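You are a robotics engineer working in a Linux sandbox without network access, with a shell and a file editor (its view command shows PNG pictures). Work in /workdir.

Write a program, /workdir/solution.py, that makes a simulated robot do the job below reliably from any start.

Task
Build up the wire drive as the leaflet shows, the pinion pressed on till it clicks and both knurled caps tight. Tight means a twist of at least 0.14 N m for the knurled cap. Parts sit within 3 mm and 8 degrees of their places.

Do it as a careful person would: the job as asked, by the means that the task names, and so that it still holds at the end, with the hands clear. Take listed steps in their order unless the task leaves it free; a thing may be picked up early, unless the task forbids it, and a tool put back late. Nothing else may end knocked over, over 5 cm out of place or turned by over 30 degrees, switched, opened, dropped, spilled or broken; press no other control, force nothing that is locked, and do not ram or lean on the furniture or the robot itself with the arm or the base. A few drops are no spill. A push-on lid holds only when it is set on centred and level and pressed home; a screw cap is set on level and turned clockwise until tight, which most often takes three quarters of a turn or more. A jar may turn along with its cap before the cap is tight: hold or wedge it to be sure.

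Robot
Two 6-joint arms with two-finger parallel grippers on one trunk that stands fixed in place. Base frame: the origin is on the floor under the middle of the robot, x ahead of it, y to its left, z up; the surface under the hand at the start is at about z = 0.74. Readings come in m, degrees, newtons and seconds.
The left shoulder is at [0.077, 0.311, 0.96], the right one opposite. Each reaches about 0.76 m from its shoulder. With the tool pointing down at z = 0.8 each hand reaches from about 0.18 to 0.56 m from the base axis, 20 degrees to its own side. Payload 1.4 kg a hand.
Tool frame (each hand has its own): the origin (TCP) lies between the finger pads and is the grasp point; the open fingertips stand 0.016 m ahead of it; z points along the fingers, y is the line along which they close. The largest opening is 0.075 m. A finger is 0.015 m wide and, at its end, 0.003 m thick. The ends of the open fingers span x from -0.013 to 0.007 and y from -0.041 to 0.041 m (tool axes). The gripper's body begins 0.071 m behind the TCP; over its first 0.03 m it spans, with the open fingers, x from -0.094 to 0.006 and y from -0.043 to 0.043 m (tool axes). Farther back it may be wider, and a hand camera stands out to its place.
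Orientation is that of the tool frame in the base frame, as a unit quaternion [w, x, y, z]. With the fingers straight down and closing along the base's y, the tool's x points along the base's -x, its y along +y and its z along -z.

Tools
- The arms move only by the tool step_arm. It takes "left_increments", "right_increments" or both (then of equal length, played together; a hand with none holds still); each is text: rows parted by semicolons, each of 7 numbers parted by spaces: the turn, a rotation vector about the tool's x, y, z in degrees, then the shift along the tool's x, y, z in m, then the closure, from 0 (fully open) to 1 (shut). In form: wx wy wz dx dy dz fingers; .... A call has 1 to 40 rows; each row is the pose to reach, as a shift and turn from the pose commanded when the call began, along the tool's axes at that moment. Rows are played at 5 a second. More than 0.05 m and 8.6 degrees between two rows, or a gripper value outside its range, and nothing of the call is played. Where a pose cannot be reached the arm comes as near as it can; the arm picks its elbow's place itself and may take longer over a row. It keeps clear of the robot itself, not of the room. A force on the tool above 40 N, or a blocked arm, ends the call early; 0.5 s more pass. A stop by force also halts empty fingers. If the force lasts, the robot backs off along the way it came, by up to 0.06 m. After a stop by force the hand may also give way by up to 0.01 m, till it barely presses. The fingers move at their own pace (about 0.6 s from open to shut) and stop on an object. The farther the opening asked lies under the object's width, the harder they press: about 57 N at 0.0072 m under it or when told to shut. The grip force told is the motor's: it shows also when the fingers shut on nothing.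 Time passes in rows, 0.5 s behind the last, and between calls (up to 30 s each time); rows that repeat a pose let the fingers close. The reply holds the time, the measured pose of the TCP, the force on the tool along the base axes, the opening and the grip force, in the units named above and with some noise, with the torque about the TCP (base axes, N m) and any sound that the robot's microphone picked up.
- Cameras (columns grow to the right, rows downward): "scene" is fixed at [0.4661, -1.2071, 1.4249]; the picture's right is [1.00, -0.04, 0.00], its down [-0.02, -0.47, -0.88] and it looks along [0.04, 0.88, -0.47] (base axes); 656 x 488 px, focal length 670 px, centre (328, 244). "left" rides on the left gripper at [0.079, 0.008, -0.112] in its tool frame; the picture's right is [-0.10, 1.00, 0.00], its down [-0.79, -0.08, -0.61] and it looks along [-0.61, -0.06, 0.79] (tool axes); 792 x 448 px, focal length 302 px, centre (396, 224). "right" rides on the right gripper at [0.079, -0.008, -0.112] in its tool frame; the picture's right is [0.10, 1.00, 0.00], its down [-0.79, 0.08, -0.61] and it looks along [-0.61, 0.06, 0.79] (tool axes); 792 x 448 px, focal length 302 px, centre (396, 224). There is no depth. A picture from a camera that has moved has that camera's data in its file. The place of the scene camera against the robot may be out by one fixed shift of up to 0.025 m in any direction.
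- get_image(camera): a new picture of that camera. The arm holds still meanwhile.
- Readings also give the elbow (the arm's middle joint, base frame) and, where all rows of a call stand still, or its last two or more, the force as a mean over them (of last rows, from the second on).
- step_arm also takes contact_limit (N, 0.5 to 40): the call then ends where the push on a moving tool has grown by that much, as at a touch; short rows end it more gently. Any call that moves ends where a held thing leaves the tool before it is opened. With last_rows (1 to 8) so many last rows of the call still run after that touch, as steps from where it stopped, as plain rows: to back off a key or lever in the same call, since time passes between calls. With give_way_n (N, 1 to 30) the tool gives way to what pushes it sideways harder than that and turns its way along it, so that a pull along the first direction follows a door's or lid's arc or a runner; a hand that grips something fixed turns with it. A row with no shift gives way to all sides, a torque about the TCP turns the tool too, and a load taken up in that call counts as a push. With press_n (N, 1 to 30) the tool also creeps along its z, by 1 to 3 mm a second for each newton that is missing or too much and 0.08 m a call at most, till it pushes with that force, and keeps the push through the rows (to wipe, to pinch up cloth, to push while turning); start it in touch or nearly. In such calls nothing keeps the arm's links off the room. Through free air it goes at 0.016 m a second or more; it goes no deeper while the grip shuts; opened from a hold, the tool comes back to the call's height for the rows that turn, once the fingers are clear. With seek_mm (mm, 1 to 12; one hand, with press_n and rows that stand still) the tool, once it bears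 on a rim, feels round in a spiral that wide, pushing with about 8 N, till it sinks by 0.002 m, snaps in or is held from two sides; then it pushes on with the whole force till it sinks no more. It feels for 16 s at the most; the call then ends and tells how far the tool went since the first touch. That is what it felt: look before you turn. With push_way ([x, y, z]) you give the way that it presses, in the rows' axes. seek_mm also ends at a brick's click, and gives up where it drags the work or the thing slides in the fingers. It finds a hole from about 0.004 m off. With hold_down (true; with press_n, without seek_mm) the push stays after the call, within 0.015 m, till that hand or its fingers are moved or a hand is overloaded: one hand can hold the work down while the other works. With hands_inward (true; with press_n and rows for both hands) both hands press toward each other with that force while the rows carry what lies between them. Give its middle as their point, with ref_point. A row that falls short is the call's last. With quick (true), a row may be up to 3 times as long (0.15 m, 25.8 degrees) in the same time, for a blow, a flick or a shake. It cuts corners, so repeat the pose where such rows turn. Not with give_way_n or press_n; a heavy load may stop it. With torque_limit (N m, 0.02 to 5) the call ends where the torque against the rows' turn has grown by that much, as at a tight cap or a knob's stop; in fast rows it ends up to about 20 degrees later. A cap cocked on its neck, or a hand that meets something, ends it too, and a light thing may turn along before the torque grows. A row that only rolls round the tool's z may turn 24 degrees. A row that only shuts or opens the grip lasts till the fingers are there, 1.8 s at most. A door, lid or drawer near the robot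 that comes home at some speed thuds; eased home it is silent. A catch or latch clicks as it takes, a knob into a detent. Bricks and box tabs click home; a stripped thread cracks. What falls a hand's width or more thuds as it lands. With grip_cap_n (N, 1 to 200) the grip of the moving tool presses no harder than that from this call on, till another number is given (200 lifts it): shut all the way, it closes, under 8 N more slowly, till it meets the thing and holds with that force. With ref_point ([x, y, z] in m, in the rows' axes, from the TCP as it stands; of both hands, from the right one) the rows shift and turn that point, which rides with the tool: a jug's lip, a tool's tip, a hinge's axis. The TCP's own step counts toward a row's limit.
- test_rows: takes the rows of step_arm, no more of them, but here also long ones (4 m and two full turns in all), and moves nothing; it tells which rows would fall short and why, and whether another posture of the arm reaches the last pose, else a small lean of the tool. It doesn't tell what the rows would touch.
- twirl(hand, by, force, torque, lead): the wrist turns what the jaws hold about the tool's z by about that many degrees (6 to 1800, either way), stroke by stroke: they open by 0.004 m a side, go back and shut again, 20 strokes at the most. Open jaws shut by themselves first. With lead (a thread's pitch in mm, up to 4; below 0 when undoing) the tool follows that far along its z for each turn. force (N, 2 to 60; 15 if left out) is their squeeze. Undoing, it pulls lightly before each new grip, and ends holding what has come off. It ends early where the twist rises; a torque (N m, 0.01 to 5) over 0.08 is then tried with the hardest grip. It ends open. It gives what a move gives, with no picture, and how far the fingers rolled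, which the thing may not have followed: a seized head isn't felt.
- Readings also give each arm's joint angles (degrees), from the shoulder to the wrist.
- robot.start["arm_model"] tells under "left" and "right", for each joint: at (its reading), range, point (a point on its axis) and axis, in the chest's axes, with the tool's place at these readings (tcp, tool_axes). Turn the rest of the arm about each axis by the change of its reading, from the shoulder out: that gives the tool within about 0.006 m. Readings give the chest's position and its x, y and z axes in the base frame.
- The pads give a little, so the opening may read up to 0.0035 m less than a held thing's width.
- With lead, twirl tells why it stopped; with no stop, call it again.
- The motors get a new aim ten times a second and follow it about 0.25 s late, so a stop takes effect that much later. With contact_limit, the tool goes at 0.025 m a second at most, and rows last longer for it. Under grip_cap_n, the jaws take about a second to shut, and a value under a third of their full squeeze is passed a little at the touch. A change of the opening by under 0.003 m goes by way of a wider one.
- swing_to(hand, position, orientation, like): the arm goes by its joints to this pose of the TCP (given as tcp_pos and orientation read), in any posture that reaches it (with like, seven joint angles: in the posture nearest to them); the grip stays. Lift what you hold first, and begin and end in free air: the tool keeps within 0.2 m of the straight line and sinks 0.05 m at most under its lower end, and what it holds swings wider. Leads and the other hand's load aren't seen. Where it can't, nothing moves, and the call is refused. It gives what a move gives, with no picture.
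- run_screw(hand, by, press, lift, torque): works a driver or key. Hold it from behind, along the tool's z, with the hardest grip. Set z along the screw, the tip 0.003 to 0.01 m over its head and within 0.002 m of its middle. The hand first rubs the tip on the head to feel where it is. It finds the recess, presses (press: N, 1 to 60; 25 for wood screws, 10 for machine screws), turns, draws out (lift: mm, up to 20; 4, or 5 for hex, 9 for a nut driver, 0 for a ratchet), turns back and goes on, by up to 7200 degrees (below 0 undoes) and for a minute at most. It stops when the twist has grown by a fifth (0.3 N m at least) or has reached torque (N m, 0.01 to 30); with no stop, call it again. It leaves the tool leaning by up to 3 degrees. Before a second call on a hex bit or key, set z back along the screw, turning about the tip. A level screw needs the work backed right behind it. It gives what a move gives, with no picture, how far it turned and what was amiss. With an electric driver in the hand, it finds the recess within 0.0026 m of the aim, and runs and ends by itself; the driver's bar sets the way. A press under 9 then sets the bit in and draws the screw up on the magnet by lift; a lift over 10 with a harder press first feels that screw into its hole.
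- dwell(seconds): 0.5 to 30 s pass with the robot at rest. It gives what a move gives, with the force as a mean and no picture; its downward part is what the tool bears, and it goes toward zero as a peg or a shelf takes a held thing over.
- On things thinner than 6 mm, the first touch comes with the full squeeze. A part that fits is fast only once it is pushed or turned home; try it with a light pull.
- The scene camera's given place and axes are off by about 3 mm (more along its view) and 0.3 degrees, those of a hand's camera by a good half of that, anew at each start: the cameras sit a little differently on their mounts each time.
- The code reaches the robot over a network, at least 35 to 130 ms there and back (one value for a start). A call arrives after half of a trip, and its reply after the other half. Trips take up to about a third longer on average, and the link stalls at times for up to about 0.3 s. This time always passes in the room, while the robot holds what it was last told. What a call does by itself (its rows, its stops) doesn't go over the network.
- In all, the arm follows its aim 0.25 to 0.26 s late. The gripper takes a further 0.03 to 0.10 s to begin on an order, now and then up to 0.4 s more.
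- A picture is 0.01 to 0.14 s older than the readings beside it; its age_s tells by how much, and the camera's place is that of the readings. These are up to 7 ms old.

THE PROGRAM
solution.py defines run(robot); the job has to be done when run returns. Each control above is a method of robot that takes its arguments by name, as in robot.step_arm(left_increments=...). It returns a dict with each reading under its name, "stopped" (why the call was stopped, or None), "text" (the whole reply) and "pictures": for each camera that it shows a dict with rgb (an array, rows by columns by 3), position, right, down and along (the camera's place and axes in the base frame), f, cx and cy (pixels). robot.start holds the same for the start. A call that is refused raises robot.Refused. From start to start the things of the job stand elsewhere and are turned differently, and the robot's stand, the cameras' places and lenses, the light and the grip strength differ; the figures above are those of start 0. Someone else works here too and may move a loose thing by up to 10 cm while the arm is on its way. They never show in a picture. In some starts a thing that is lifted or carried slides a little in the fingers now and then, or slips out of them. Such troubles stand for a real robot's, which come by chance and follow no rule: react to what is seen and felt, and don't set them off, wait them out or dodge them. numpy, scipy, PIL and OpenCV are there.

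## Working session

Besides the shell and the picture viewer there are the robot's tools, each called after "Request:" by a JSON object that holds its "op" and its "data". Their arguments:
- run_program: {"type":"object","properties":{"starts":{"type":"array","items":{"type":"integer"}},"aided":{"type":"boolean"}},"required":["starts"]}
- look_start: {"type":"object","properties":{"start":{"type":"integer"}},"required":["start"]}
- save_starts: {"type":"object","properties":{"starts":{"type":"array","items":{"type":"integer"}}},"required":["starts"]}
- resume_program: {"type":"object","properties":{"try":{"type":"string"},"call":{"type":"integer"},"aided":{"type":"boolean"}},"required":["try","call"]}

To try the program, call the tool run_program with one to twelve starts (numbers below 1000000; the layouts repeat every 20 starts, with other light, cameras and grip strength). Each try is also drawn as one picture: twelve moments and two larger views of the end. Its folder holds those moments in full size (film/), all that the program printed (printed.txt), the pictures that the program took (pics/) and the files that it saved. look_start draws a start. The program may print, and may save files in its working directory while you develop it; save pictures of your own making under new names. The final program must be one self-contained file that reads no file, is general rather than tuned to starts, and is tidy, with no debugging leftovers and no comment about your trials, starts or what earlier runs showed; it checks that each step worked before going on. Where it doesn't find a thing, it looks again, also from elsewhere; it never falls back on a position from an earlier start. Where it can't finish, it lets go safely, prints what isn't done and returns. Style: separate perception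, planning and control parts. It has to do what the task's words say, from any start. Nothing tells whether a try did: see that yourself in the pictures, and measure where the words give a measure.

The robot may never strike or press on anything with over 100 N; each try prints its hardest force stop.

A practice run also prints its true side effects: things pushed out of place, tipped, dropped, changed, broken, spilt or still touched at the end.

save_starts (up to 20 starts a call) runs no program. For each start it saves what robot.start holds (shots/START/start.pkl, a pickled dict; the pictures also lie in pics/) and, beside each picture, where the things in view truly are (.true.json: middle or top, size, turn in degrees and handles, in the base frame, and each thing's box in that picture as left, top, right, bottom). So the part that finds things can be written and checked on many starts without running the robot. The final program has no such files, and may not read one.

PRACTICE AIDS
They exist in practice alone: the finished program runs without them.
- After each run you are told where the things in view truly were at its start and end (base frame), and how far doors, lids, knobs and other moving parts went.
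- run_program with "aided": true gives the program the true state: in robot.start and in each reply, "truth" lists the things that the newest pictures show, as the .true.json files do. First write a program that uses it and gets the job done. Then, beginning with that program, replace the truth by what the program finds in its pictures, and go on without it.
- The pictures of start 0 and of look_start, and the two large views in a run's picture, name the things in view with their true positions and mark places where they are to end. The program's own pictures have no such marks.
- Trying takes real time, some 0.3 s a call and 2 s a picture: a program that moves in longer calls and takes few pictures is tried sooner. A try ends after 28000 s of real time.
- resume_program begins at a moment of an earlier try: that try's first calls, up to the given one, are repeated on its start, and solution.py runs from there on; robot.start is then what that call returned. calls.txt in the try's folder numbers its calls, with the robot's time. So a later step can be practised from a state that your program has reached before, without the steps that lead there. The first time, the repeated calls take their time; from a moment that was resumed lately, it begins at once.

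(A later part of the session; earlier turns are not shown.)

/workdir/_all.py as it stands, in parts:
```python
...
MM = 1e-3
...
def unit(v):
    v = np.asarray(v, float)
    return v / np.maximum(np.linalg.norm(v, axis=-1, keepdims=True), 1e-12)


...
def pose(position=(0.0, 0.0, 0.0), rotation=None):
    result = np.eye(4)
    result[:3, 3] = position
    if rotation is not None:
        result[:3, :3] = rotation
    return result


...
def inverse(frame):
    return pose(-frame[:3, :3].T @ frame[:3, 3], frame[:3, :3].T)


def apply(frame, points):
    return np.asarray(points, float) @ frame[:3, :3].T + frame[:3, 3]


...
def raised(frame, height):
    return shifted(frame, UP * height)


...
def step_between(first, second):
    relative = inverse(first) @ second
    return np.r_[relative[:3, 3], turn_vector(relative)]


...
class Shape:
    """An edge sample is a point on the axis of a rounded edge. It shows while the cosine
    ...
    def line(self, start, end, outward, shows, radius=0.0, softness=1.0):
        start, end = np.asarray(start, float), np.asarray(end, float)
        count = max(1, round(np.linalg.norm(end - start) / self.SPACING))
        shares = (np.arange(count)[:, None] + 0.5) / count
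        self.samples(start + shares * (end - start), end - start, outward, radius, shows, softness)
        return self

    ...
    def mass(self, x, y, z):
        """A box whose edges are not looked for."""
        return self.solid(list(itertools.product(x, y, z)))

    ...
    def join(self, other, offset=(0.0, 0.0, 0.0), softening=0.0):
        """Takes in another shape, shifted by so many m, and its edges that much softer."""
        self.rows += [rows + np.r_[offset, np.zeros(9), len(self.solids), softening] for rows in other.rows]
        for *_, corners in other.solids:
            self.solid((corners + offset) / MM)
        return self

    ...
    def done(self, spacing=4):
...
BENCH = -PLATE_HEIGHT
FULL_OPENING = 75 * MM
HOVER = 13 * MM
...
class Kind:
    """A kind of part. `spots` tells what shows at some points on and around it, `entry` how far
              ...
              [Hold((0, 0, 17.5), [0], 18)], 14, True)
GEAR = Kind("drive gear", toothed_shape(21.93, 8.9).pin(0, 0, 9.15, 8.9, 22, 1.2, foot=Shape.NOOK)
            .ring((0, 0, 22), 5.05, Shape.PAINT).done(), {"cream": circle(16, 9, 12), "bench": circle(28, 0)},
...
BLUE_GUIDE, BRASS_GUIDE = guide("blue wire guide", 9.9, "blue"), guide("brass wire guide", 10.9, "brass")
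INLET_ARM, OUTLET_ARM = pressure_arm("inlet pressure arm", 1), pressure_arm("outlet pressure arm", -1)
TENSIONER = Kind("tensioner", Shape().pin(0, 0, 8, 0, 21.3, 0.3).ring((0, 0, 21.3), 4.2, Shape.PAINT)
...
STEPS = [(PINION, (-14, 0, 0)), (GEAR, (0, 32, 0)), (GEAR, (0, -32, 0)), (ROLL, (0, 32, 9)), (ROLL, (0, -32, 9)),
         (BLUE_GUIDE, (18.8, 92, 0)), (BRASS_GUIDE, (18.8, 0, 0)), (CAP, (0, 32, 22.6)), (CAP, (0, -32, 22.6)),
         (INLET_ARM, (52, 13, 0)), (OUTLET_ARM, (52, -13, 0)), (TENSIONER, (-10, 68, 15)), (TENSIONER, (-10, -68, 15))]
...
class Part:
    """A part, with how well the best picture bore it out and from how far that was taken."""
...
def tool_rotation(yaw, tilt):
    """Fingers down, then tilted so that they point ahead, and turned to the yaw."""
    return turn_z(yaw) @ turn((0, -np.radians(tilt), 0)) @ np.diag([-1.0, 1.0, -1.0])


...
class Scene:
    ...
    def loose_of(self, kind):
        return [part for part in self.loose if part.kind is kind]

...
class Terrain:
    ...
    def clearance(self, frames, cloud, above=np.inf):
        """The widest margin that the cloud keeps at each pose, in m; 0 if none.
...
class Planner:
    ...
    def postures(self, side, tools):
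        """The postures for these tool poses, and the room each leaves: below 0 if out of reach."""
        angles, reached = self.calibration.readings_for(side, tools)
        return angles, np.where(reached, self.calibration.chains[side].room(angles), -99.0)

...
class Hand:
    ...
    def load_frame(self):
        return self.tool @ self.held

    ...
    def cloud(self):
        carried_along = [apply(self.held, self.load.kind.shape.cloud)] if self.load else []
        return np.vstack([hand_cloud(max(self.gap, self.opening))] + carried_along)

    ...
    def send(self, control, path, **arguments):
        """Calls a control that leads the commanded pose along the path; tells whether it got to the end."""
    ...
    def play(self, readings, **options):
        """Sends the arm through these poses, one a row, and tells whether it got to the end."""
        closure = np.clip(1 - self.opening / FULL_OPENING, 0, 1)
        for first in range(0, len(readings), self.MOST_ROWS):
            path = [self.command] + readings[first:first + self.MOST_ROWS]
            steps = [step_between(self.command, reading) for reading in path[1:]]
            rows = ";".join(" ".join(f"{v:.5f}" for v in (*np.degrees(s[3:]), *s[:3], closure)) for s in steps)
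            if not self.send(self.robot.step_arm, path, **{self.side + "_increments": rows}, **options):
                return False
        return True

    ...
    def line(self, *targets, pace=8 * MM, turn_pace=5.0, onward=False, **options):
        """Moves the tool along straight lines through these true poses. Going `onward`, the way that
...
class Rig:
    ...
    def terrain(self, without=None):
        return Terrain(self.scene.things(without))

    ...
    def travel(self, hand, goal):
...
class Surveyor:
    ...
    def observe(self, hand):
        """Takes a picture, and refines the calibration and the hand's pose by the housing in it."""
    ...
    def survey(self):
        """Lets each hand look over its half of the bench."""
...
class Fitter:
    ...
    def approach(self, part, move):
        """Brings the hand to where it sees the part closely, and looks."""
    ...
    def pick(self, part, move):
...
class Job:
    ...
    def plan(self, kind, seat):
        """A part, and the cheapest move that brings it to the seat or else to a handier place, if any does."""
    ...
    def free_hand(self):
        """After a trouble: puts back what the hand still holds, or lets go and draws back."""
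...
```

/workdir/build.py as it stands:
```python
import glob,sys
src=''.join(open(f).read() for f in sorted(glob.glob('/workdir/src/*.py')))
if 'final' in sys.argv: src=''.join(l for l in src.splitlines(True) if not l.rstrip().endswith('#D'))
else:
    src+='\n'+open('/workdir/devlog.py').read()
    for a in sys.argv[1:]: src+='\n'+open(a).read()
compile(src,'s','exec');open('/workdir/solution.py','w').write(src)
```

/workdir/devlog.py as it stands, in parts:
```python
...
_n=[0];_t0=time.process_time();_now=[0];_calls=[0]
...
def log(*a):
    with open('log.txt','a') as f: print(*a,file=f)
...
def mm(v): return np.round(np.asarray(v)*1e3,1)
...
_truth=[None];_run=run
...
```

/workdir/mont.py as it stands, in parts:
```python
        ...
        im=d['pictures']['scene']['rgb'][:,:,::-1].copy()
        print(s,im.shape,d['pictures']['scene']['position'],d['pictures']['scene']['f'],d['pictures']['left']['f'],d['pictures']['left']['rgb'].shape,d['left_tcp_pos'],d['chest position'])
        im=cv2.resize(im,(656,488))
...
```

```bash
cd /workdir && cat src/a_geometry.py src/b_shape.py src/d_fit.py
```

```text
import contextlib
import copy
import itertools

import cv2
import numpy as np
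from scipy.spatial import ConvexHull
from scipy.spatial.transform import Rotation

MM = 1e-3
UP = np.array([0.0, 0.0, 1.0])


# ----------------------------------------------------------------------------
# Geometry. Poses are 4 x 4 matrices; lengths are in m, and angles in degrees
# except within rotation vectors.
# ----------------------------------------------------------------------------

def unit(v):
    v = np.asarray(v, float)
    return v / np.maximum(np.linalg.norm(v, axis=-1, keepdims=True), 1e-12)


def wrap(angle):
    return (angle + 180.0) % 360.0 - 180.0


def turn(vector):
    return cv2.Rodrigues(np.asarray(vector, float))[0]


def turn_vector(matrix):
    return cv2.Rodrigues(np.ascontiguousarray(matrix[:3, :3]))[0].ravel()


def turn_z(angle):
    return turn(UP * np.radians(angle))


def pose(position=(0.0, 0.0, 0.0), rotation=None):
    result = np.eye(4)
    result[:3, 3] = position
    if rotation is not None:
        result[:3, :3] = rotation
    return result


def level_pose(position, yaw=0.0):
    return pose(position, turn_z(yaw))


def inverse(frame):
    return pose(-frame[:3, :3].T @ frame[:3, 3], frame[:3, :3].T)


def apply(frame, points):
    return np.asarray(points, float) @ frame[:3, :3].T + frame[:3, 3]


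def shifted(frame, offset):
    return pose(frame[:3, 3] + offset, frame[:3, :3])


def raised(frame, height):
    return shifted(frame, UP * height)


def turned_about(frame, point, rotation):
    return pose(point + rotation @ (frame[:3, 3] - point), rotation @ frame[:3, :3])


def nudged(frame, step):
    """The frame after a small shift and turn along its own axes."""
    return frame @ pose(step[:3], turn(step[3:]))


def step_between(first, second):
    relative = inverse(first) @ second
    return np.r_[relative[:3, 3], turn_vector(relative)]


def distance_between(first, second):
    """How far two poses lie apart: a length and an angle."""
    step = step_between(first, second)
    return np.linalg.norm(step[:3]), np.degrees(np.linalg.norm(step[3:]))


def blend(first, second, share):
    return nudged(first, share * step_between(first, second))


def yaw_of(frame):
    return np.degrees(np.arctan2(frame[1, 0] - frame[0, 1], frame[0, 0] + frame[1, 1]))


def lean_of(frame):
    return np.degrees(np.arccos(np.clip(frame[2, 2], -1.0, 1.0)))


def slid_to(frame, other):
    """The frame, slid and turned on the level to where the other is."""
    return pose(np.r_[other[:2, 3], frame[2, 3]], turn_z(yaw_of(other @ inverse(frame))) @ frame[:3, :3])


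def spread(shift_mm, turn_deg):
    """Covariance of a pose along its own axes."""
    return np.diag(np.r_[np.ones(3) * shift_mm * MM, np.radians(np.ones(3) * turn_deg)] ** 2)


def carrier(relative):
    """Turns a small step of one frame into that of a frame fixed to it at `relative`."""
    back = relative[:3, :3].T
    x, y, z = relative[:3, 3]
    lever = np.array([[0, z, -y], [-z, 0, x], [y, -x, 0]])
    return np.block([[back, back @ lever], [np.zeros((3, 3)), back]])


def carried(covariance, relative):
    return carrier(relative) @ covariance @ carrier(relative).T


def resting_doubt(frame, reach):
    """Covariance of the pose of a thing that may have slid and turned by so many mm and degrees."""
    return carried(spread((reach, reach, 1), (0.4, 0.4, reach)), pose(rotation=frame[:3, :3]))


# ----------------------------------------------------------------------------
# Shapes: convex solids, for hiding and collisions, and the edges they show.
# Their figures are given in mm.
# ----------------------------------------------------------------------------

class Shape:
    """An edge sample is a point on the axis of a rounded edge. It shows while the cosine
    between its outward direction and the direction to the eye lies within its range.
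    A soft one, such as a glint, shows so many times less exactly."""

    SPACING = 1.6
    OUTLINE, CREASE, NOOK, PAINT = (-0.72, 0.72), (-0.72, 1.1), (0.72, 1.1), (0.1, 1.1)

    def __init__(self):
        self.solids, self.rows = [], []

    def solid(self, corners):
        corners = np.asarray(corners, float) * MM
        hull = ConvexHull(corners)
        middle = (corners.min(0) + corners.max(0)) / 2
        self.solids.append((np.unique(np.round(hull.equations, 7), axis=0), middle,
                            np.linalg.norm(corners - middle, axis=1).max(), corners))
        return self

    @staticmethod
    def creases(hull):
        """Each edge of a hull: its two corners, its outward direction and the sine of half its bend."""
        normals = {}
        for face, plane in zip(hull.simplices, hull.equations):
            for pair in itertools.combinations(sorted(face), 2):
                normals.setdefault(pair, []).append(plane[:3])
        edges = [(i, j, a + b, np.linalg.norm(a - b) / 2) for (i, j), (a, b) in sorted(normals.items())]
        return [edge for edge in edges if edge[3] > 0.15]

    def samples(self, points, tangents, outward, radius, shows, softness=1.0):
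        count = len(points)
        full = [np.broadcast_to(a, (count, 3)) for a in (np.asarray(points) * MM, unit(tangents), unit(outward))]
        rest = np.tile([radius * MM, *shows, len(self.solids) - 1, softness], (count, 1))
        self.rows.append(np.hstack(full + [rest]))

    def line(self, start, end, outward, shows, radius=0.0, softness=1.0):
        start, end = np.asarray(start, float), np.asarray(end, float)
        count = max(1, round(np.linalg.norm(end - start) / self.SPACING))
        shares = (np.arange(count)[:, None] + 0.5) / count
        self.samples(start + shares * (end - start), end - start, outward, radius, shows, softness)
        return self

    @staticmethod
    def spokes(axis, count):
        first = unit(np.cross(axis, [1, 0, 0] if abs(axis[0]) < 0.9 else [0, 1, 0]))
        angles = np.arange(count)[:, None] * 2 * np.pi / count
        return np.cos(angles) * first + np.sin(angles) * np.cross(axis, first)

    def ring(self, middle, radius, shows, outward=0.0, axis=UP, rounding=0.0, upward=1.0):
        spokes = self.spokes(axis, max(16, 4 * round(2 * np.pi * radius / self.SPACING / 4)))
        self.samples(middle + spokes * radius, np.cross(axis, spokes),
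                     outward * spokes + upward * axis, rounding, shows)
        return self

    def rod(self, start, end, radius, rounding=0.0, foot=OUTLINE, head=OUTLINE, sides=True):
        start, end = np.asarray(start, float), np.asarray(end, float)
        axis = unit(end - start)
        spokes = self.spokes(axis, 12) * radius
        self.solid(np.vstack([start + spokes, end + spokes]))
        for spoke in self.spokes(axis, 4) if sides else ():
            self.line(start + axis * rounding, end - axis * rounding, spoke, (-0.7071, 0.7071), radius)
        if head:
            self.ring(end - axis * rounding, radius - rounding, head, 1.0, axis, rounding)
        if foot == self.NOOK:
            self.ring(start, radius, foot, 1.0, axis)
        elif foot:
            self.ring(start + axis * rounding, radius - rounding, foot, 1.0, axis, rounding, -1.0)
        return self

    def pin(self, x, y, radius, low, high, rounding=0.0, **ends):
        return self.rod((x, y, low), (x, y, high), radius, rounding, **ends)

    def block(self, corners, rounding=0.0, creases=False, bare=lambda middle: False):
        """The convex hull of the corners, grown by the rounding. `bare` leaves edges out."""
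        corners = np.asarray(corners, float)
        self.solid(corners + rounding * np.sign(corners - corners.mean(0)))
        for i, j, outward, sine in self.creases(ConvexHull(corners)):
            if not bare((corners[i] + corners[j]) / 2):
                self.line(corners[i], corners[j], outward, (-sine, 1.1 if creases else sine), rounding)
        return self

    def prism(self, outline, low, high, **options):
        return self.block([(x, y, z) for z in (low, high) for x, y in outline], **options)

    def box(self, x, y, z, rounding=0.0, **options):
        core = [(low + rounding, high - rounding) for low, high in (x, y, z)]
        return self.block(list(itertools.product(*core)), rounding, **options)

    def mass(self, x, y, z):
        """A box whose edges are not looked for."""
        return self.solid(list(itertools.product(x, y, z)))

    def slot(self, x, y, z):
        corners = np.array([(x[0], y[0], z), (x[1], y[0], z), (x[1], y[1], z), (x[0], y[1], z)])
        for a, b in zip(corners, np.roll(corners, -1, 0)):
            self.line(a, b, UP, self.PAINT)
        return self

    def join(self, other, offset=(0.0, 0.0, 0.0), softening=0.0):
        """Takes in another shape, shifted by so many m, and its edges that much softer."""
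        self.rows += [rows + np.r_[offset, np.zeros(9), len(self.solids), softening] for rows in other.rows]
        for *_, corners in other.solids:
            self.solid((corners + offset) / MM)
        return self

    @staticmethod
    def skin(corners, spacing):
        """Points spread over the faces of a hull."""
        points = []
        for a, b, c in corners[ConvexHull(corners).simplices]:
            count = 1 + int(np.linalg.norm([b - a, c - a, c - b], axis=1).max() / spacing)
            u, v = np.triu_indices(count + 1)
            points.append(a + (np.outer(v - u, b - a) + np.outer(u, c - a)) / count)
        points = np.vstack(points)
        return np.vstack([corners, points[np.unique(np.round(points / spacing), axis=0, return_index=True)[1]]])

    def done(self, spacing=4):
        self.cloud = np.vstack([self.skin(solid[3], spacing * MM) for solid in self.solids])
        rows = np.vstack(self.rows) if self.rows else np.zeros((0, 14))
        self.points, self.tangents, self.outward = rows[:, 0:3], rows[:, 3:6], rows[:, 6:9]
        self.radius, self.least, self.most, self.owner, self.softness = rows[:, 9:].T
        self.corners = np.vstack([solid[3] for solid in self.solids])
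        self.middle = (self.corners.min(0) + self.corners.max(0)) / 2
        self.size = np.linalg.norm(self.corners - self.middle, axis=1).max()
        return self

    def edges(self, eye):
        """Each sample's point as seen from the eye, and whether it faces the eye."""
        sight = eye - self.points
        sight -= self.tangents * np.sum(sight * self.tangents, axis=1, keepdims=True)
        reach = np.linalg.norm(sight, axis=1, keepdims=True)
        sight /= reach
        facing = np.sum(sight * self.outward, axis=1)
        side = np.cross(self.tangents, sight)
        side *= np.where(np.sum(side * self.outward, axis=1) < 0, -1.0, 1.0)[:, None]
        radius = self.radius[:, None]
        return self.points + radius * unit(side + sight * radius / reach), (facing > self.least) & (facing <= self.most)

    def hides(self, eye, points, margin=-0.3 * MM, owner=None):
        """Which points lie behind this shape, grown by the margin."""
        hidden = np.zeros(len(points), bool)
        rays = points - eye
        lengths = np.linalg.norm(rays, axis=1)
        for index, (planes, middle, size, _) in enumerate(self.solids):
            along = rays @ (middle - eye) / lengths
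            near = np.sum((middle - eye) ** 2) - along ** 2 < (size + abs(margin)) ** 2
            near = np.flatnonzero(near & ~hidden if owner is None else near & ~hidden & (owner != index))
            if len(near):
                rate = rays[near] @ planes[:, :3].T
                rate[np.abs(rate) < 1e-12] = 1e-12
                meets = (margin - planes[:, :3] @ eye - planes[:, 3]) / rate
                enters = np.where(rate < 0, meets, 0.0).max(1)
                leaves = np.where(rate > 0, meets, np.inf).min(1)
                hidden[near] = (enters < leaves) & (enters < 1 - 0.5 * MM / lengths[near])
        return hidden

    def gap(self, points):
        """Roughly the least distance of the points from this shape; below 0 if one lies within."""
        return min((points @ planes[:, :3].T + planes[:, 3]).max(1).min() for planes, *_ in self.solids)

    def meets(self, here, other, there):
        """Whether this shape and another overlap by more than a millimetre."""
        if np.linalg.norm(apply(here, self.middle) - apply(there, other.middle)) > self.size + other.size:
            return False
        return other.gap(apply(inverse(there) @ here, self.cloud)) < -1 * MM


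# ----------------------------------------------------------------------------
# Perception: fitting a shape's edges to pictures
# ----------------------------------------------------------------------------

FAINT_EDGE, STRONG_EDGE = 2.0, 9.0
WIDEST_SEARCH = 60


class View:
    """A picture with its camera's pose, and the shapes that may hide things in it:
    each given with its pose and a margin."""

    RIM = 2 * WIDEST_SEARCH

    def __init__(self, picture, camera, screens=()):
        self.rgb = np.asarray(picture["rgb"])
        self.image = cv2.GaussianBlur(self.rgb.astype(np.float32), (0, 0), 0.6)
        self.focal = picture["f"]
        self.centre = np.array([picture["cx"], picture["cy"]]) - 0.5
        self.camera, self.screens, self.edge_maps = camera, list(screens), {}

    def behind(self, shape, frame):
        """The same view with one more screen."""
        view = copy.copy(self)
        view.screens = self.screens + [(shape, frame, 1.2 * MM)]
        return view

    def project(self, points):
        local = apply(inverse(self.camera), points)
        return self.centre + self.focal * local[..., :2] / np.maximum(local[..., 2:], 1e-3)

    def rays(self, pixels):
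        flat = (np.asarray(pixels, float) - self.centre) / self.focal
        return np.concatenate([flat, np.ones_like(flat[..., :1])], axis=-1) @ self.camera[:3, :3].T

    def on_level(self, pixels, height):
        rays, eye = self.rays(pixels), self.camera[:3, 3]
        return eye + rays * (height - eye[2]) / np.minimum(rays[..., 2:], -1e-3)

    def shows(self, points, border=4):
        """Which points lie within the picture and behind none of its screens."""
        pixels = self.project(points)
        seen = np.all((pixels > border) & (pixels < np.array(self.rgb.shape[1::-1]) - 1 - border), axis=1)
        seen &= apply(inverse(self.camera), points)[:, 2] > 0.02
        for shape, frame, margin in self.screens:
            back = inverse(frame)
            seen[seen] = ~shape.hides(apply(back, self.camera[:3, 3]), apply(back, points[seen]), margin)
        return seen

    def shows_well(self, shape, frame):
        points = apply(frame, shape.cloud)
        return np.linalg.norm(points[0] - self.camera[:3, 3]) < 0.36 and self.shows(points, 20).mean() > 0.9

    def colours(self, pixels):
        grid = np.asarray(pixels, np.float32)
        return cv2.remap(self.image, grid[..., 0], grid[..., 1], cv2.INTER_LINEAR, borderMode=cv2.BORDER_REPLICATE)

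    def edge_map(self, sector, slack):
        """How strong an edge lies within `slack` pixels, across one of eight directions; with a rim."""
        if not self.edge_maps:
            right, down = (cv2.Sobel(self.image, cv2.CV_32F, *order, scale=0.125) for order in ((1, 0), (0, 1)))
            xx, xy, yy = (cv2.transform(a * b, np.ones((1, 3))) for a, b in ((right, right), (right, down), (down, down)))
            angles = np.arange(8) * np.pi / 8
            slopes = [np.sqrt(np.abs(c * c * xx + 2 * c * s * xy + s * s * yy))
                      for c, s in zip(np.cos(angles).tolist(), np.sin(angles).tolist())]
            for k, crossing in enumerate(slopes):
                edge = np.clip((crossing - 1.5 * slopes[k - 4] - 1.0) / STRONG_EDGE, 0, 1)
                self.edge_maps[k, 0] = np.pad(edge, self.RIM)
        if (sector, slack) not in self.edge_maps:
            self.edge_maps[sector, slack] = cv2.dilate(self.edge_maps[sector, 0], np.ones((2 * slack + 1,) * 2, np.uint8))
        return self.edge_maps[sector, slack]


class EdgeProbe:
    """The visible edge samples of a shape in one view, and the picture's edges across each."""

    STEP = 0.5

    def __init__(self, view, shape, frame):
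        self.view = view
        eye = apply(inverse(frame), view.camera[:3, 3])
        points, seen = shape.edges(eye)
        seen[seen] = view.shows(apply(frame, points[seen]))
        seen[seen] = ~shape.hides(eye, points[seen], owner=shape.owner[seen])
        self.index, self.points, self.tangents = np.flatnonzero(seen), points[seen], shape.tangents[seen]
        self.softness = shape.softness[seen]
        self.place(frame)

    def place(self, frame):
        self.pixels = self.view.project(apply(frame, self.points))
        along = self.view.project(apply(frame, self.points + self.tangents * 0.2 * MM)) - self.pixels
        self.weight = np.minimum(1.0, np.linalg.norm(along, axis=1) * Shape.SPACING / 0.2 / 2.5)
        self.along = unit(along)
        self.normal = self.along @ np.array([[0.0, 1.0], [-1.0, 0.0]])

    def search(self, reach):
        """Notes each sample's colour steps, with their strength, within so many pixels."""
        across = np.arange(-reach - 1, reach + 1.01, self.STEP)
        line = self.pixels[:, None] + across[None, :, None] * self.normal[:, None]
        colours = sum(self.view.colours(line + k * self.along[:, None]) for k in (-1, 0, 1)) / 3
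        slope = np.linalg.norm(colours[:, 2:] - colours[:, :-2], axis=2) / (2 * self.STEP)
        before, here, after = slope[:, :-2], slope[:, 1:-1], slope[:, 2:]
        peak = (here >= before) & (here > after) & (here > FAINT_EDGE)
        bend = np.minimum(before - 2 * here + after, -1e-6)
        self.offsets = across[2:-2] + self.STEP * np.clip(0.5 * (before - after) / bend, -1, 1)
        rival = cv2.dilate(here, np.ones((1, 13), np.uint8))
        self.strength = peak * np.minimum(1.0, here / STRONG_EDGE) * here / np.maximum(rival, 1e-6)

    def match(self, frame, blur):
        """Each sample's miss, in pixels, to its likeliest edge, and that edge's weight."""
        moved = np.sum((self.view.project(apply(frame, self.points)) - self.pixels) * self.normal, axis=1)
        misses = self.offsets - moved[:, None]
        weights = self.strength / (1 + (misses / (blur * self.softness[:, None])) ** 2) ** 2
        rows, best = np.arange(len(misses)), weights.argmax(1)
        return misses[rows, best], weights[rows, best] * self.weight

    def jacobian(self, frame):
        relative = inverse(self.view.camera) @ frame
        local = apply(relative, self.points)
        pull = np.c_[self.normal, -np.sum(self.normal * local[:, :2], axis=1) / local[:, 2]]
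        pull = (pull * self.view.focal / local[:, 2:]) @ relative[:3, :3]
        return np.c_[pull, np.cross(self.points, pull)]

    def moved(self, frame, shift, covariance):
        """The likeliest pose that shifts the samples so in the picture."""
        jacobian = self.jacobian(frame)
        return nudged(frame, np.linalg.solve(jacobian.T @ jacobian / len(jacobian) + 0.05 * np.linalg.inv(covariance),
                                             jacobian.T @ (self.normal @ shift) / len(jacobian)))

    def best_shifts(self, reach, count, slack=1):
        """The shifts in the picture, within so many pixels, that lay the samples best on edges."""
        sectors = np.round(np.arctan2(self.normal[:, 1], self.normal[:, 0]) * 8 / np.pi).astype(int) % 8
        maps, side = [self.view.edge_map(sector, slack) for sector in range(8)], 2 * reach + 1
        corners = np.round(self.pixels).astype(int) + View.RIM - reach
        corners = np.clip(corners, 0, np.array(maps[0].shape[::-1]) - side)
        score = np.zeros((side, side), np.float32)
        for (x, y), sector, weight in zip(corners.tolist(), sectors, self.weight.tolist()):
            score += weight * maps[sector][y:y + side, x:x + side]
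        score = cv2.GaussianBlur(score, (0, 0), 1.0) / self.weight.sum()
        rows, columns = np.nonzero(score >= cv2.dilate(score, np.ones((7, 7), np.uint8)))
        order = np.argsort(-score[rows, columns])[:count]
        return [(score[rows[i], columns[i]], np.array([columns[i], rows[i]]) - reach) for i in order]


class Fit:
    """A fitted pose with its covariance, the share of the visible edges that the pictures
    bear out, and how many samples were visible."""

    def __init__(self, frame, covariance, score=0.0, count=0.0):
        self.frame, self.covariance, self.score, self.count = frame, covariance, score, count

    def beats(self, other, margin):
        """Whether it is borne out clearly better than the other fit."""
        return self.score > other.score + margin + 4 / max(self.count, 1)


def fit_shape(views, shape, prior, covariance, first=None, blurs=(3.0, 1.5, 0.8)):
    """The pose that lays the shape's edges on those of the views, within the prior's covariance."""
    stiffness = np.linalg.inv(covariance)
    frame = prior if first is None else first
    probed = None
    for blur in blurs:
        if probed is None or np.any(np.array(distance_between(probed, frame)) > (1.5 * MM, 1.5)):
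            probed, probes = frame, [EdgeProbe(view, shape, frame) for view in views]
            probes = [probe for probe in probes if len(probe.points) > 3]
            if not probes:
                return Fit(prior, covariance)
        for probe in probes:
            probe.place(frame)
            probe.search(round(2 * blur + 3))
        for _ in range(4):
            information, pull = stiffness.copy(), stiffness @ step_between(frame, prior)
            for probe in probes:
                misses, weights = probe.match(frame, blur)
                jacobian, weights = probe.jacobian(frame), weights / probe.softness ** 2
                information += (jacobian.T * weights) @ jacobian
                pull += (jacobian.T * weights) @ misses
            frame = nudged(frame, np.linalg.solve(information, pull))
    count = sum(probe.weight.sum() for probe in probes)
    score = sum(probe.match(frame, 1.5)[1].sum() for probe in probes) / count
    return Fit(frame, np.linalg.inv(information), score, count)


def spread_out(probe, prior, covariance):
    """Poses that cover the covariance once each may be shifted in the picture, with how many
    pixels such a shift may take, and how many the edges may still be off then."""
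    root = np.linalg.cholesky(covariance)
    moves = probe.jacobian(prior) @ root
    shifts = np.linalg.lstsq(probe.normal, moves, rcond=0.05)[0]
    _, warps, ways = np.linalg.svd((moves - probe.normal @ shifts) / np.sqrt(len(moves)), full_matrices=False)
    slack = int(np.clip(round(warps[0]), 1, 3))
    counts = np.minimum(np.round(1.2 * warps[:3] / slack), 2)
    levels = [np.arange(-count, count + 1) * 1.7 / (count + 0.3) for count in counts]
    poses = [nudged(prior, root @ (np.array(mix) @ ways[:3])) for mix in itertools.product(*levels)
             if np.linalg.norm(mix) < 2.3]
    return poses, int(np.clip(2.5 * np.linalg.norm(shifts, 2), 4, WIDEST_SEARCH)), slack


def search_shape(view, shape, priors, covariance, keep=3):
    """Like fit_shape, for priors that may be many pixels off: tries the best few matches."""
    trials = []
    for prior in priors:
        probe = EdgeProbe(view, shape, prior)
        if len(probe.points) > 8:
            poses, reach, slack = spread_out(probe, prior, covariance)
            for start in poses:
                probe.place(start)
                trials += [(score, prior, probe.moved(start, shift, covariance), slack, probe.weight.sum())
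                           for score, shift in probe.best_shifts(reach, keep, slack)]
    best = Fit(priors[0], covariance)
    trials.sort(key=lambda trial: -trial[0])
    for score, prior, first, slack, count in trials[:keep]:
        if score < 0.75 * trials[0][0]:
            break
        fit = fit_shape([view], shape, prior, covariance, first, (slack + 2.0, 2.5, 1.5, 0.8))
        if fit.count > 0.5 * count and fit.score > best.score:
            best = fit
    return best
```

```bash
cd /workdir && cat src/f_chain.py | sed -n 1,156p; cat dev2.py; python kv.py 034_start1 47 48 49 034_start16 45 46 47 034_start15 96 97 -f
```

```text
# ----------------------------------------------------------------------------
# The arms' kinematics, and their calibration against the housing.
# Joint angles are in radians here.
# ----------------------------------------------------------------------------

def tool_rotation(yaw, tilt):
    """Fingers down, then tilted so that they point ahead, and turned to the yaw."""
    return turn_z(yaw) @ turn((0, -np.radians(tilt), 0)) @ np.diag([-1.0, 1.0, -1.0])


class Chain:
    """One arm's joints. Every method takes one posture or an array of them."""

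    USED = [0, 1, 3, 4, 5, 6]
    ELBOW = 2

    def __init__(self, start, side):
        model = start["arm_model"][side]
        chest = pose(start["chest position"], Rotation.from_matrix(np.transpose(start["chest axes"])).as_matrix())
        self.rest = np.radians(model["at"])[self.USED]
        self.low, self.high = np.radians(model["range"])[self.USED].T
        self.axes = unit(np.array(model["axis"])[self.USED]) @ chest[:3, :3].T
        self.points = apply(chest, model["point"])[self.USED]
        self.end = chest @ pose(model["tcp"], Rotation.from_matrix(np.transpose(model["tool_axes"])).as_matrix())
        self.twists = np.zeros((6, 4, 4))
        self.twists[:, :3, :3] = np.cross(np.eye(3)[None], self.axes[:, None])
        self.twists[:, :3, 3] = -np.cross(self.axes, self.points)
        self.shoulder = self.points[0]

    def forward(self, angles):
        """The tool's pose, and each joint's axis and a point on it."""
        change = (np.asarray(angles) - self.rest)[..., None, None]
        moves = np.eye(4) + np.sin(change) * self.twists + (1 - np.cos(change)) * (self.twists @ self.twists)
        for joint in range(1, 6):
            moves[..., joint, :, :] = moves[..., joint - 1, :, :] @ moves[..., joint, :, :]
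        axes = (moves[..., :3, :3] @ self.axes[..., None])[..., 0]
        points = (moves[..., :3, :3] @ self.points[..., None])[..., 0] + moves[..., :3, 3]
        return moves[..., 5, :, :] @ self.end, axes, points

    def tool(self, angles):
        return self.forward(angles)[0]

    def solve(self, targets, guess=None):
        """The postures for an array of tool poses, and which of them were reached."""
        targets, lever = np.asarray(targets), 0.2
        if guess is None:
            offset = targets[:, :2, 3] - self.shoulder[:2]
            bearing = np.arctan2(offset[:, 1], offset[:, 0])
            heading = np.arctan2(-targets[:, 0, 1], targets[:, 1, 1])
            guess = np.tile(np.radians([0.0, 45, 70, 55, 90, 0]), (len(targets), 1))
            guess[:, 0], guess[:, 5] = bearing, np.radians(wrap(np.degrees(bearing - heading)))
        postures, open_ = np.broadcast_to(guess, (len(targets), 6)).copy(), np.arange(len(targets))
        for _ in range(16):
            tools, axes, points = self.forward(postures[open_])
            twist = np.cross(tools[:, :3, :3], targets[open_, :3, :3], axis=1).sum(2) / 2
            miss = np.c_[targets[open_, :3, 3] - tools[:, :3, 3], lever * twist]
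            rates = np.concatenate([np.cross(axes, tools[:, None, :3, 3] - points), lever * axes], axis=2)
            step = np.linalg.solve(rates @ rates.transpose(0, 2, 1) + 2e-5 * np.eye(6), rates @ miss[..., None])[..., 0]
            postures[open_] += step / np.maximum(1.0, np.abs(step).max(1, keepdims=True) / 0.4)
            postures[:, self.ELBOW] = np.maximum(postures[:, self.ELBOW], np.radians(22))
            open_ = open_[np.abs(miss).max(1) > 2e-5]
            if not len(open_):
                break
        return postures, np.abs(self.tool(postures) - targets).max((1, 2)) < 3e-4

    def room(self, angles):
        """How many degrees a posture keeps from the joints' limits and from a straight elbow."""
        limits = np.minimum(angles - self.low, self.high - angles).min(-1)
        return np.minimum(np.degrees(limits), np.degrees(angles[..., self.ELBOW]) - 30)

    def loads(self, angles):
        """The joints' torques under the arm's own weight, in N m."""
        tool, axes, points = self.forward(angles)
        arm = (points[..., 1:4, :] + points[..., 2:5, :]) / 2
        wrist = points[..., 5:, :] + np.array([[0], [0.06]]) * tool[..., None, :3, 2]
        levers = np.concatenate([arm, wrist], axis=-2)[..., None, :, :] - points[..., None, :]
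        masses = np.triu(np.ones((6, 5)), -1) * (1.4, 1.0, 0.45, 0.4, 0.6)
        return np.sum(np.cross(np.sum(levers * masses[..., None], axis=-2), -9.81 * UP) * axes, axis=-1)


class Calibration:
    """Estimates the housing's pose together with how each arm differs from its readings: an offset
    and a sag under load for each joint, and a shift of the tool. It takes and gives poses in the
    housing's frame; until that is sighted, the middle of the search area stands in for it."""

    MEAN = np.r_[np.zeros(6), np.radians([0, 0, 0.1, 0.05, 0.25, 0]), np.zeros(3)]
    DEVIATION = np.r_[np.radians([1.5, 1.5, 1.5, 2.5, 2.5, 3]), np.radians([1e-3, 0.06, 0.15, 0.2, 0.2, 1e-3]),
                      np.full(3, 2 * MM)]
    PLAY = spread(0.6, 0.18)

    def __init__(self, chains):
        self.chains, self.sightings = chains, []
        self.columns = {side: np.arange(15) + 15 * i for i, side in enumerate(chains)}
        self.errors = np.tile(self.MEAN, 2)
        self.housing = level_pose(SEARCH_MIDDLE)
        self.covariance = None

    def offsets(self, side, loads):
        errors = self.errors[self.columns[side]]
        return errors[:6] + errors[6:12] * loads

    def shift(self, side):
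        return pose(self.errors[self.columns[side]][12:])

    def tools(self, side, angles):
        """The tool's true poses at these readings."""
        chain = self.chains[side]
        return inverse(self.housing) @ chain.tool(angles + self.offsets(side, chain.loads(angles))) @ self.shift(side)

    def sensitivity(self, side, angles, loads):
        """The tool's true pose in the base frame, and how it changes with the errors."""
        tool, axes, points = self.chains[side].forward(angles + self.offsets(side, loads))
        tool = tool @ self.shift(side)
        joints = np.vstack([(np.cross(axes, tool[:3, 3] - points) @ tool[:3, :3]).T, (axes @ tool[:3, :3]).T])
        rates = np.zeros((6, 36))
        rates[:, self.columns[side]] = np.hstack([joints, joints * loads, np.eye(6, 3)])
        return tool, rates

    def readings_for(self, side, tools, guess=None):
        """The joint readings at which the tool truly stands at these poses, and which can be reached."""
        chain = self.chains[side]
        angles, reached = chain.solve(self.housing @ np.asarray(tools) @ inverse(self.shift(side)), guess)
        return angles - self.offsets(side, chain.loads(angles - self.offsets(side, chain.loads(angles)))), reached

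    def doubt(self, side, angles):
        """The covariance of the housing's pose as seen from the tool."""
        tool, rates = self.sensitivity(side, angles, self.chains[side].loads(angles))
        seen = inverse(tool) @ self.housing
        rates = carrier(seen) @ rates
        rates[:, 30:] = -np.eye(6)
        return rates @ self.covariance @ rates.T + carried(self.PLAY, seen)

    def add(self, side, angles, seen, covariance):
        """Takes in the housing's pose as seen in the tool's frame."""
        weight = np.linalg.inv(4 * covariance + carried(self.PLAY, seen))
        if not self.sightings:
            self.housing = self.housing @ self.tools(side, angles) @ seen
        self.sightings.append((side, angles, self.chains[side].loads(angles), seen, weight))
        stiffness = np.r_[np.tile(self.DEVIATION, 2), 1, 1, 1, np.radians([0.05, 0.05]), 1] ** -2
        for round_ in range(3 if len(self.sightings) < 14 else 2):
            information = np.diag(stiffness)
            tilt = np.cross(UP, self.housing[2, :3])
            pull = stiffness * np.r_[np.tile(self.MEAN, 2) - self.errors, 0, 0, 0, tilt[:2], 0]
            for hand, posture, loads, sight, weight in self.sightings:
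                tool, rates = self.sensitivity(hand, posture, loads)
                rates, miss = carrier(sight) @ rates, step_between(self.housing, tool @ sight)
                rates[:, 30:] = -np.eye(6)
                if round_:
                    weight = weight / max(1.0, miss @ weight @ miss / 20)
                information += rates.T @ weight @ rates
                pull -= rates.T @ weight @ miss
            self.covariance = np.linalg.inv(information)
            step = self.covariance @ pull
            self.errors, self.housing = self.errors + step[:30], nudged(self.housing, step[30:])


from dev import *
np.set_printoptions(precision=1,suppress=True,linewidth=200)
KINDS=dict(pinion=PINION,gear=GEAR,roll=ROLL,cap=CAP,blue=BLUE_GUIDE,brass=BRASS_GUIDE,inlet=INLET_ARM,outlet=OUTLET_ARM,tensioner=TENSIONER)
HTRUE=pose((0.52,-0.05,0.808))
def tframe(t):
    k=[v for n,v in KINDS.items() if n in t['name']][0]
    yaw=0 if k.is_round else t['yaw']+90
    off={INLET_ARM:(0.0122,-0.0292),OUTLET_ARM:(0.0122,0.0292),TENSIONER:(-0.0445,0)}.get(k,(0,0))
    half={PINION:10.3,GEAR:11,ROLL:6,CAP:8.3,BLUE_GUIDE:8.7,BRASS_GUIDE:8.7,INLET_ARM:16.3,OUTLET_ARM:16.3,TENSIONER:11}[k]
    return k,inverse(HTRUE)@level_pose(t['centre'],yaw)@pose((*off,-half*MM))
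def tparts(truth): return [Part(*tframe(t)) for t in truth or () if any(n in t['name'] for n in KINDS)]
```

View /workdir/v/a.png

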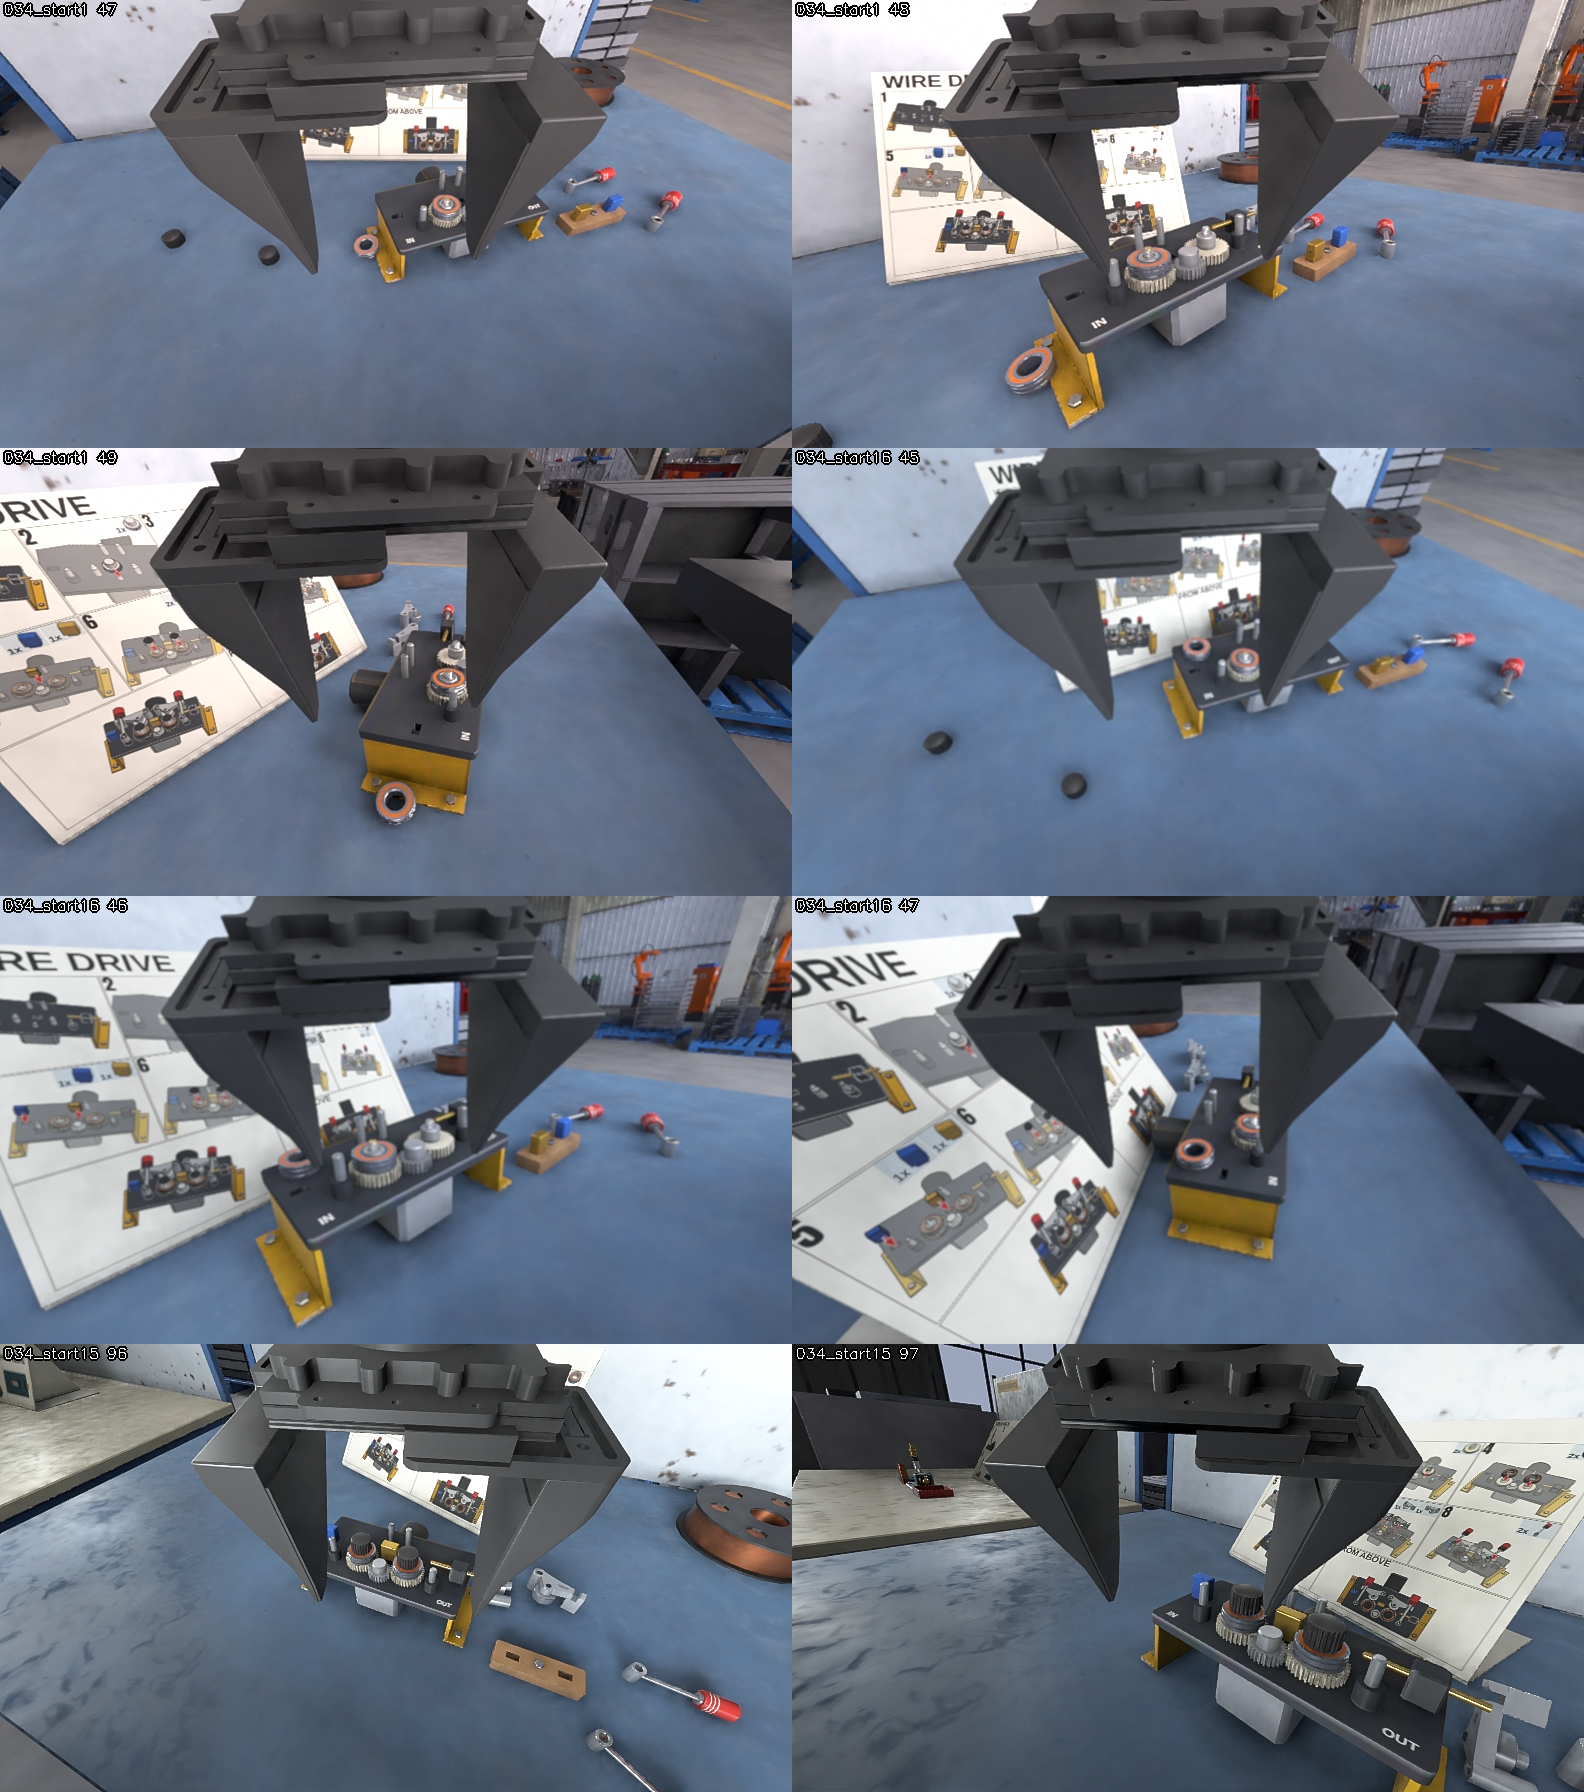

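```bash
cd /workdir && cp -r src src_v3 && cat > exp_drop.py <<'E'
import random
def truths(kind):
    key={'drive gear':'gear','inlet pressure arm':'inlet','outlet pressure arm':'outlet'}.get(kind.name,kind.name)
    return [t for t in _truth[0] or () if key in t['name']]
def _run(robot):
    job=Job(robot);job.surveyor.survey();rig=job.rig;rnd=random.Random(int(abs(robot.start['left_tcp_pos'][0])*1e6)+len(str(robot.start['truth'])))
    for kind,position in STEPS:
      try:
        seat=pose(np.array(position)*MM)
        if not job.scene.loose_of(kind): continue
        part,move=job.plan(kind,seat)
        if not move: job.scene.fitted.append(part);job.scene.loose.remove(part);continue
        hand=rig.hands[move.side]
        job.fitter.approach(part,move);job.fitter.pick(part,move)
        src=hand.load_frame[:3,3]
        play=hand.play;k=rnd.randint(5,10)
        def cut(readings,**o):
            hand.play=play
            n=min(k,len(readings)-3);closure=[1]*n+[np.clip(1-(hand.hold.width+8*MM)/FULL_OPENING,0,1)]*3
            path=[hand.command]+readings[:n+3]
            steps=[step_between(hand.command,r) for r in path[1:]]
            rows=";".join(" ".join(f"{v:.5f}" for v in (*np.degrees(s[3:]),*s[:3],c)) for s,c in zip(steps,closure))
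            hand.load=None;hand.opening=hand.hold.width+8*MM
            log('DROPAT',kind.name,'row',n,'of',len(readings),mm(apply(inverse(rig.calibration.housing),path[n+1][:3,3])))
            return hand.send(robot.step_arm,path,**{hand.side+'_increments':rows})
        hand.play=cut
        rig.travel(hand,raised(move.target,kind.entry+HOVER)@inverse(hand.held))
        hand.opening=FULL_OPENING
        here=hand.tool
        for lookout in (None,0,1,2):
            if lookout is None: hand.line(raised(hand.tool,25*MM))
            else:
                ts=truths(kind)
                at=min((np.array(t['centre'])-(0.52,-0.05,0.808) for t in ts),key=lambda p:np.linalg.norm((p-here[:3,3])[:2])) if ts else here[:3,3]*(1,1,0)+(0,0,BENCH)
                cands=[]
                for tries in range(60):
                    R=tool_rotation(rnd.uniform(-70,70),rnd.uniform(-10,25));cam=R@hand.mount[:3,:3]
                    ray=cam@unit((0,rnd.uniform(-0.45,-0.1),1));P=at-ray*(0.17,0.24,0.3)[lookout]-R@hand.mount[:3,3]
                    T=pose(P,R)
                    if rig.planner.postures(hand.side,[T])[1][0]>5 and rig.terrain().clearance(T[None],hand.cloud())[0]>0.012 and P[2]>at[2]+0.05: break
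                else: continue
                try: rig.travel(hand,T)
                except Trouble: continue
            job.surveyor.observe(hand)
        ts=truths(kind)
        if ts:
            t=min(ts,key=lambda t:np.linalg.norm((np.array(t['centre'])-(0.52,-0.05,0.808)-here[:3,3])[:2]))
            at=np.array(t['centre'])-(0.52,-0.05,0.808)
            log('LANDED',kind.name,'from',mm(src),'at',mm(at),'yaw',t['yaw'],'tilt',t.get('tilt'),t['foot_top_z'],t['size'],'pic',_n[0])
            r=kind.shape.size/MM*0.6
            dummy=Kind('junk',Shape().mass((-r,r),(-r,r),(-10,15)).done(),{},[],0);job.scene.fitted.append(Part(dummy,pose(at)))
        else: log('LANDED',kind.name,'unseen')
      except Trouble as t:
        log('TROUBLE',t)
        try: job.free_hand()
        except Trouble: pass
E
python build.py exp_drop.py
```

```text
(no output)
```

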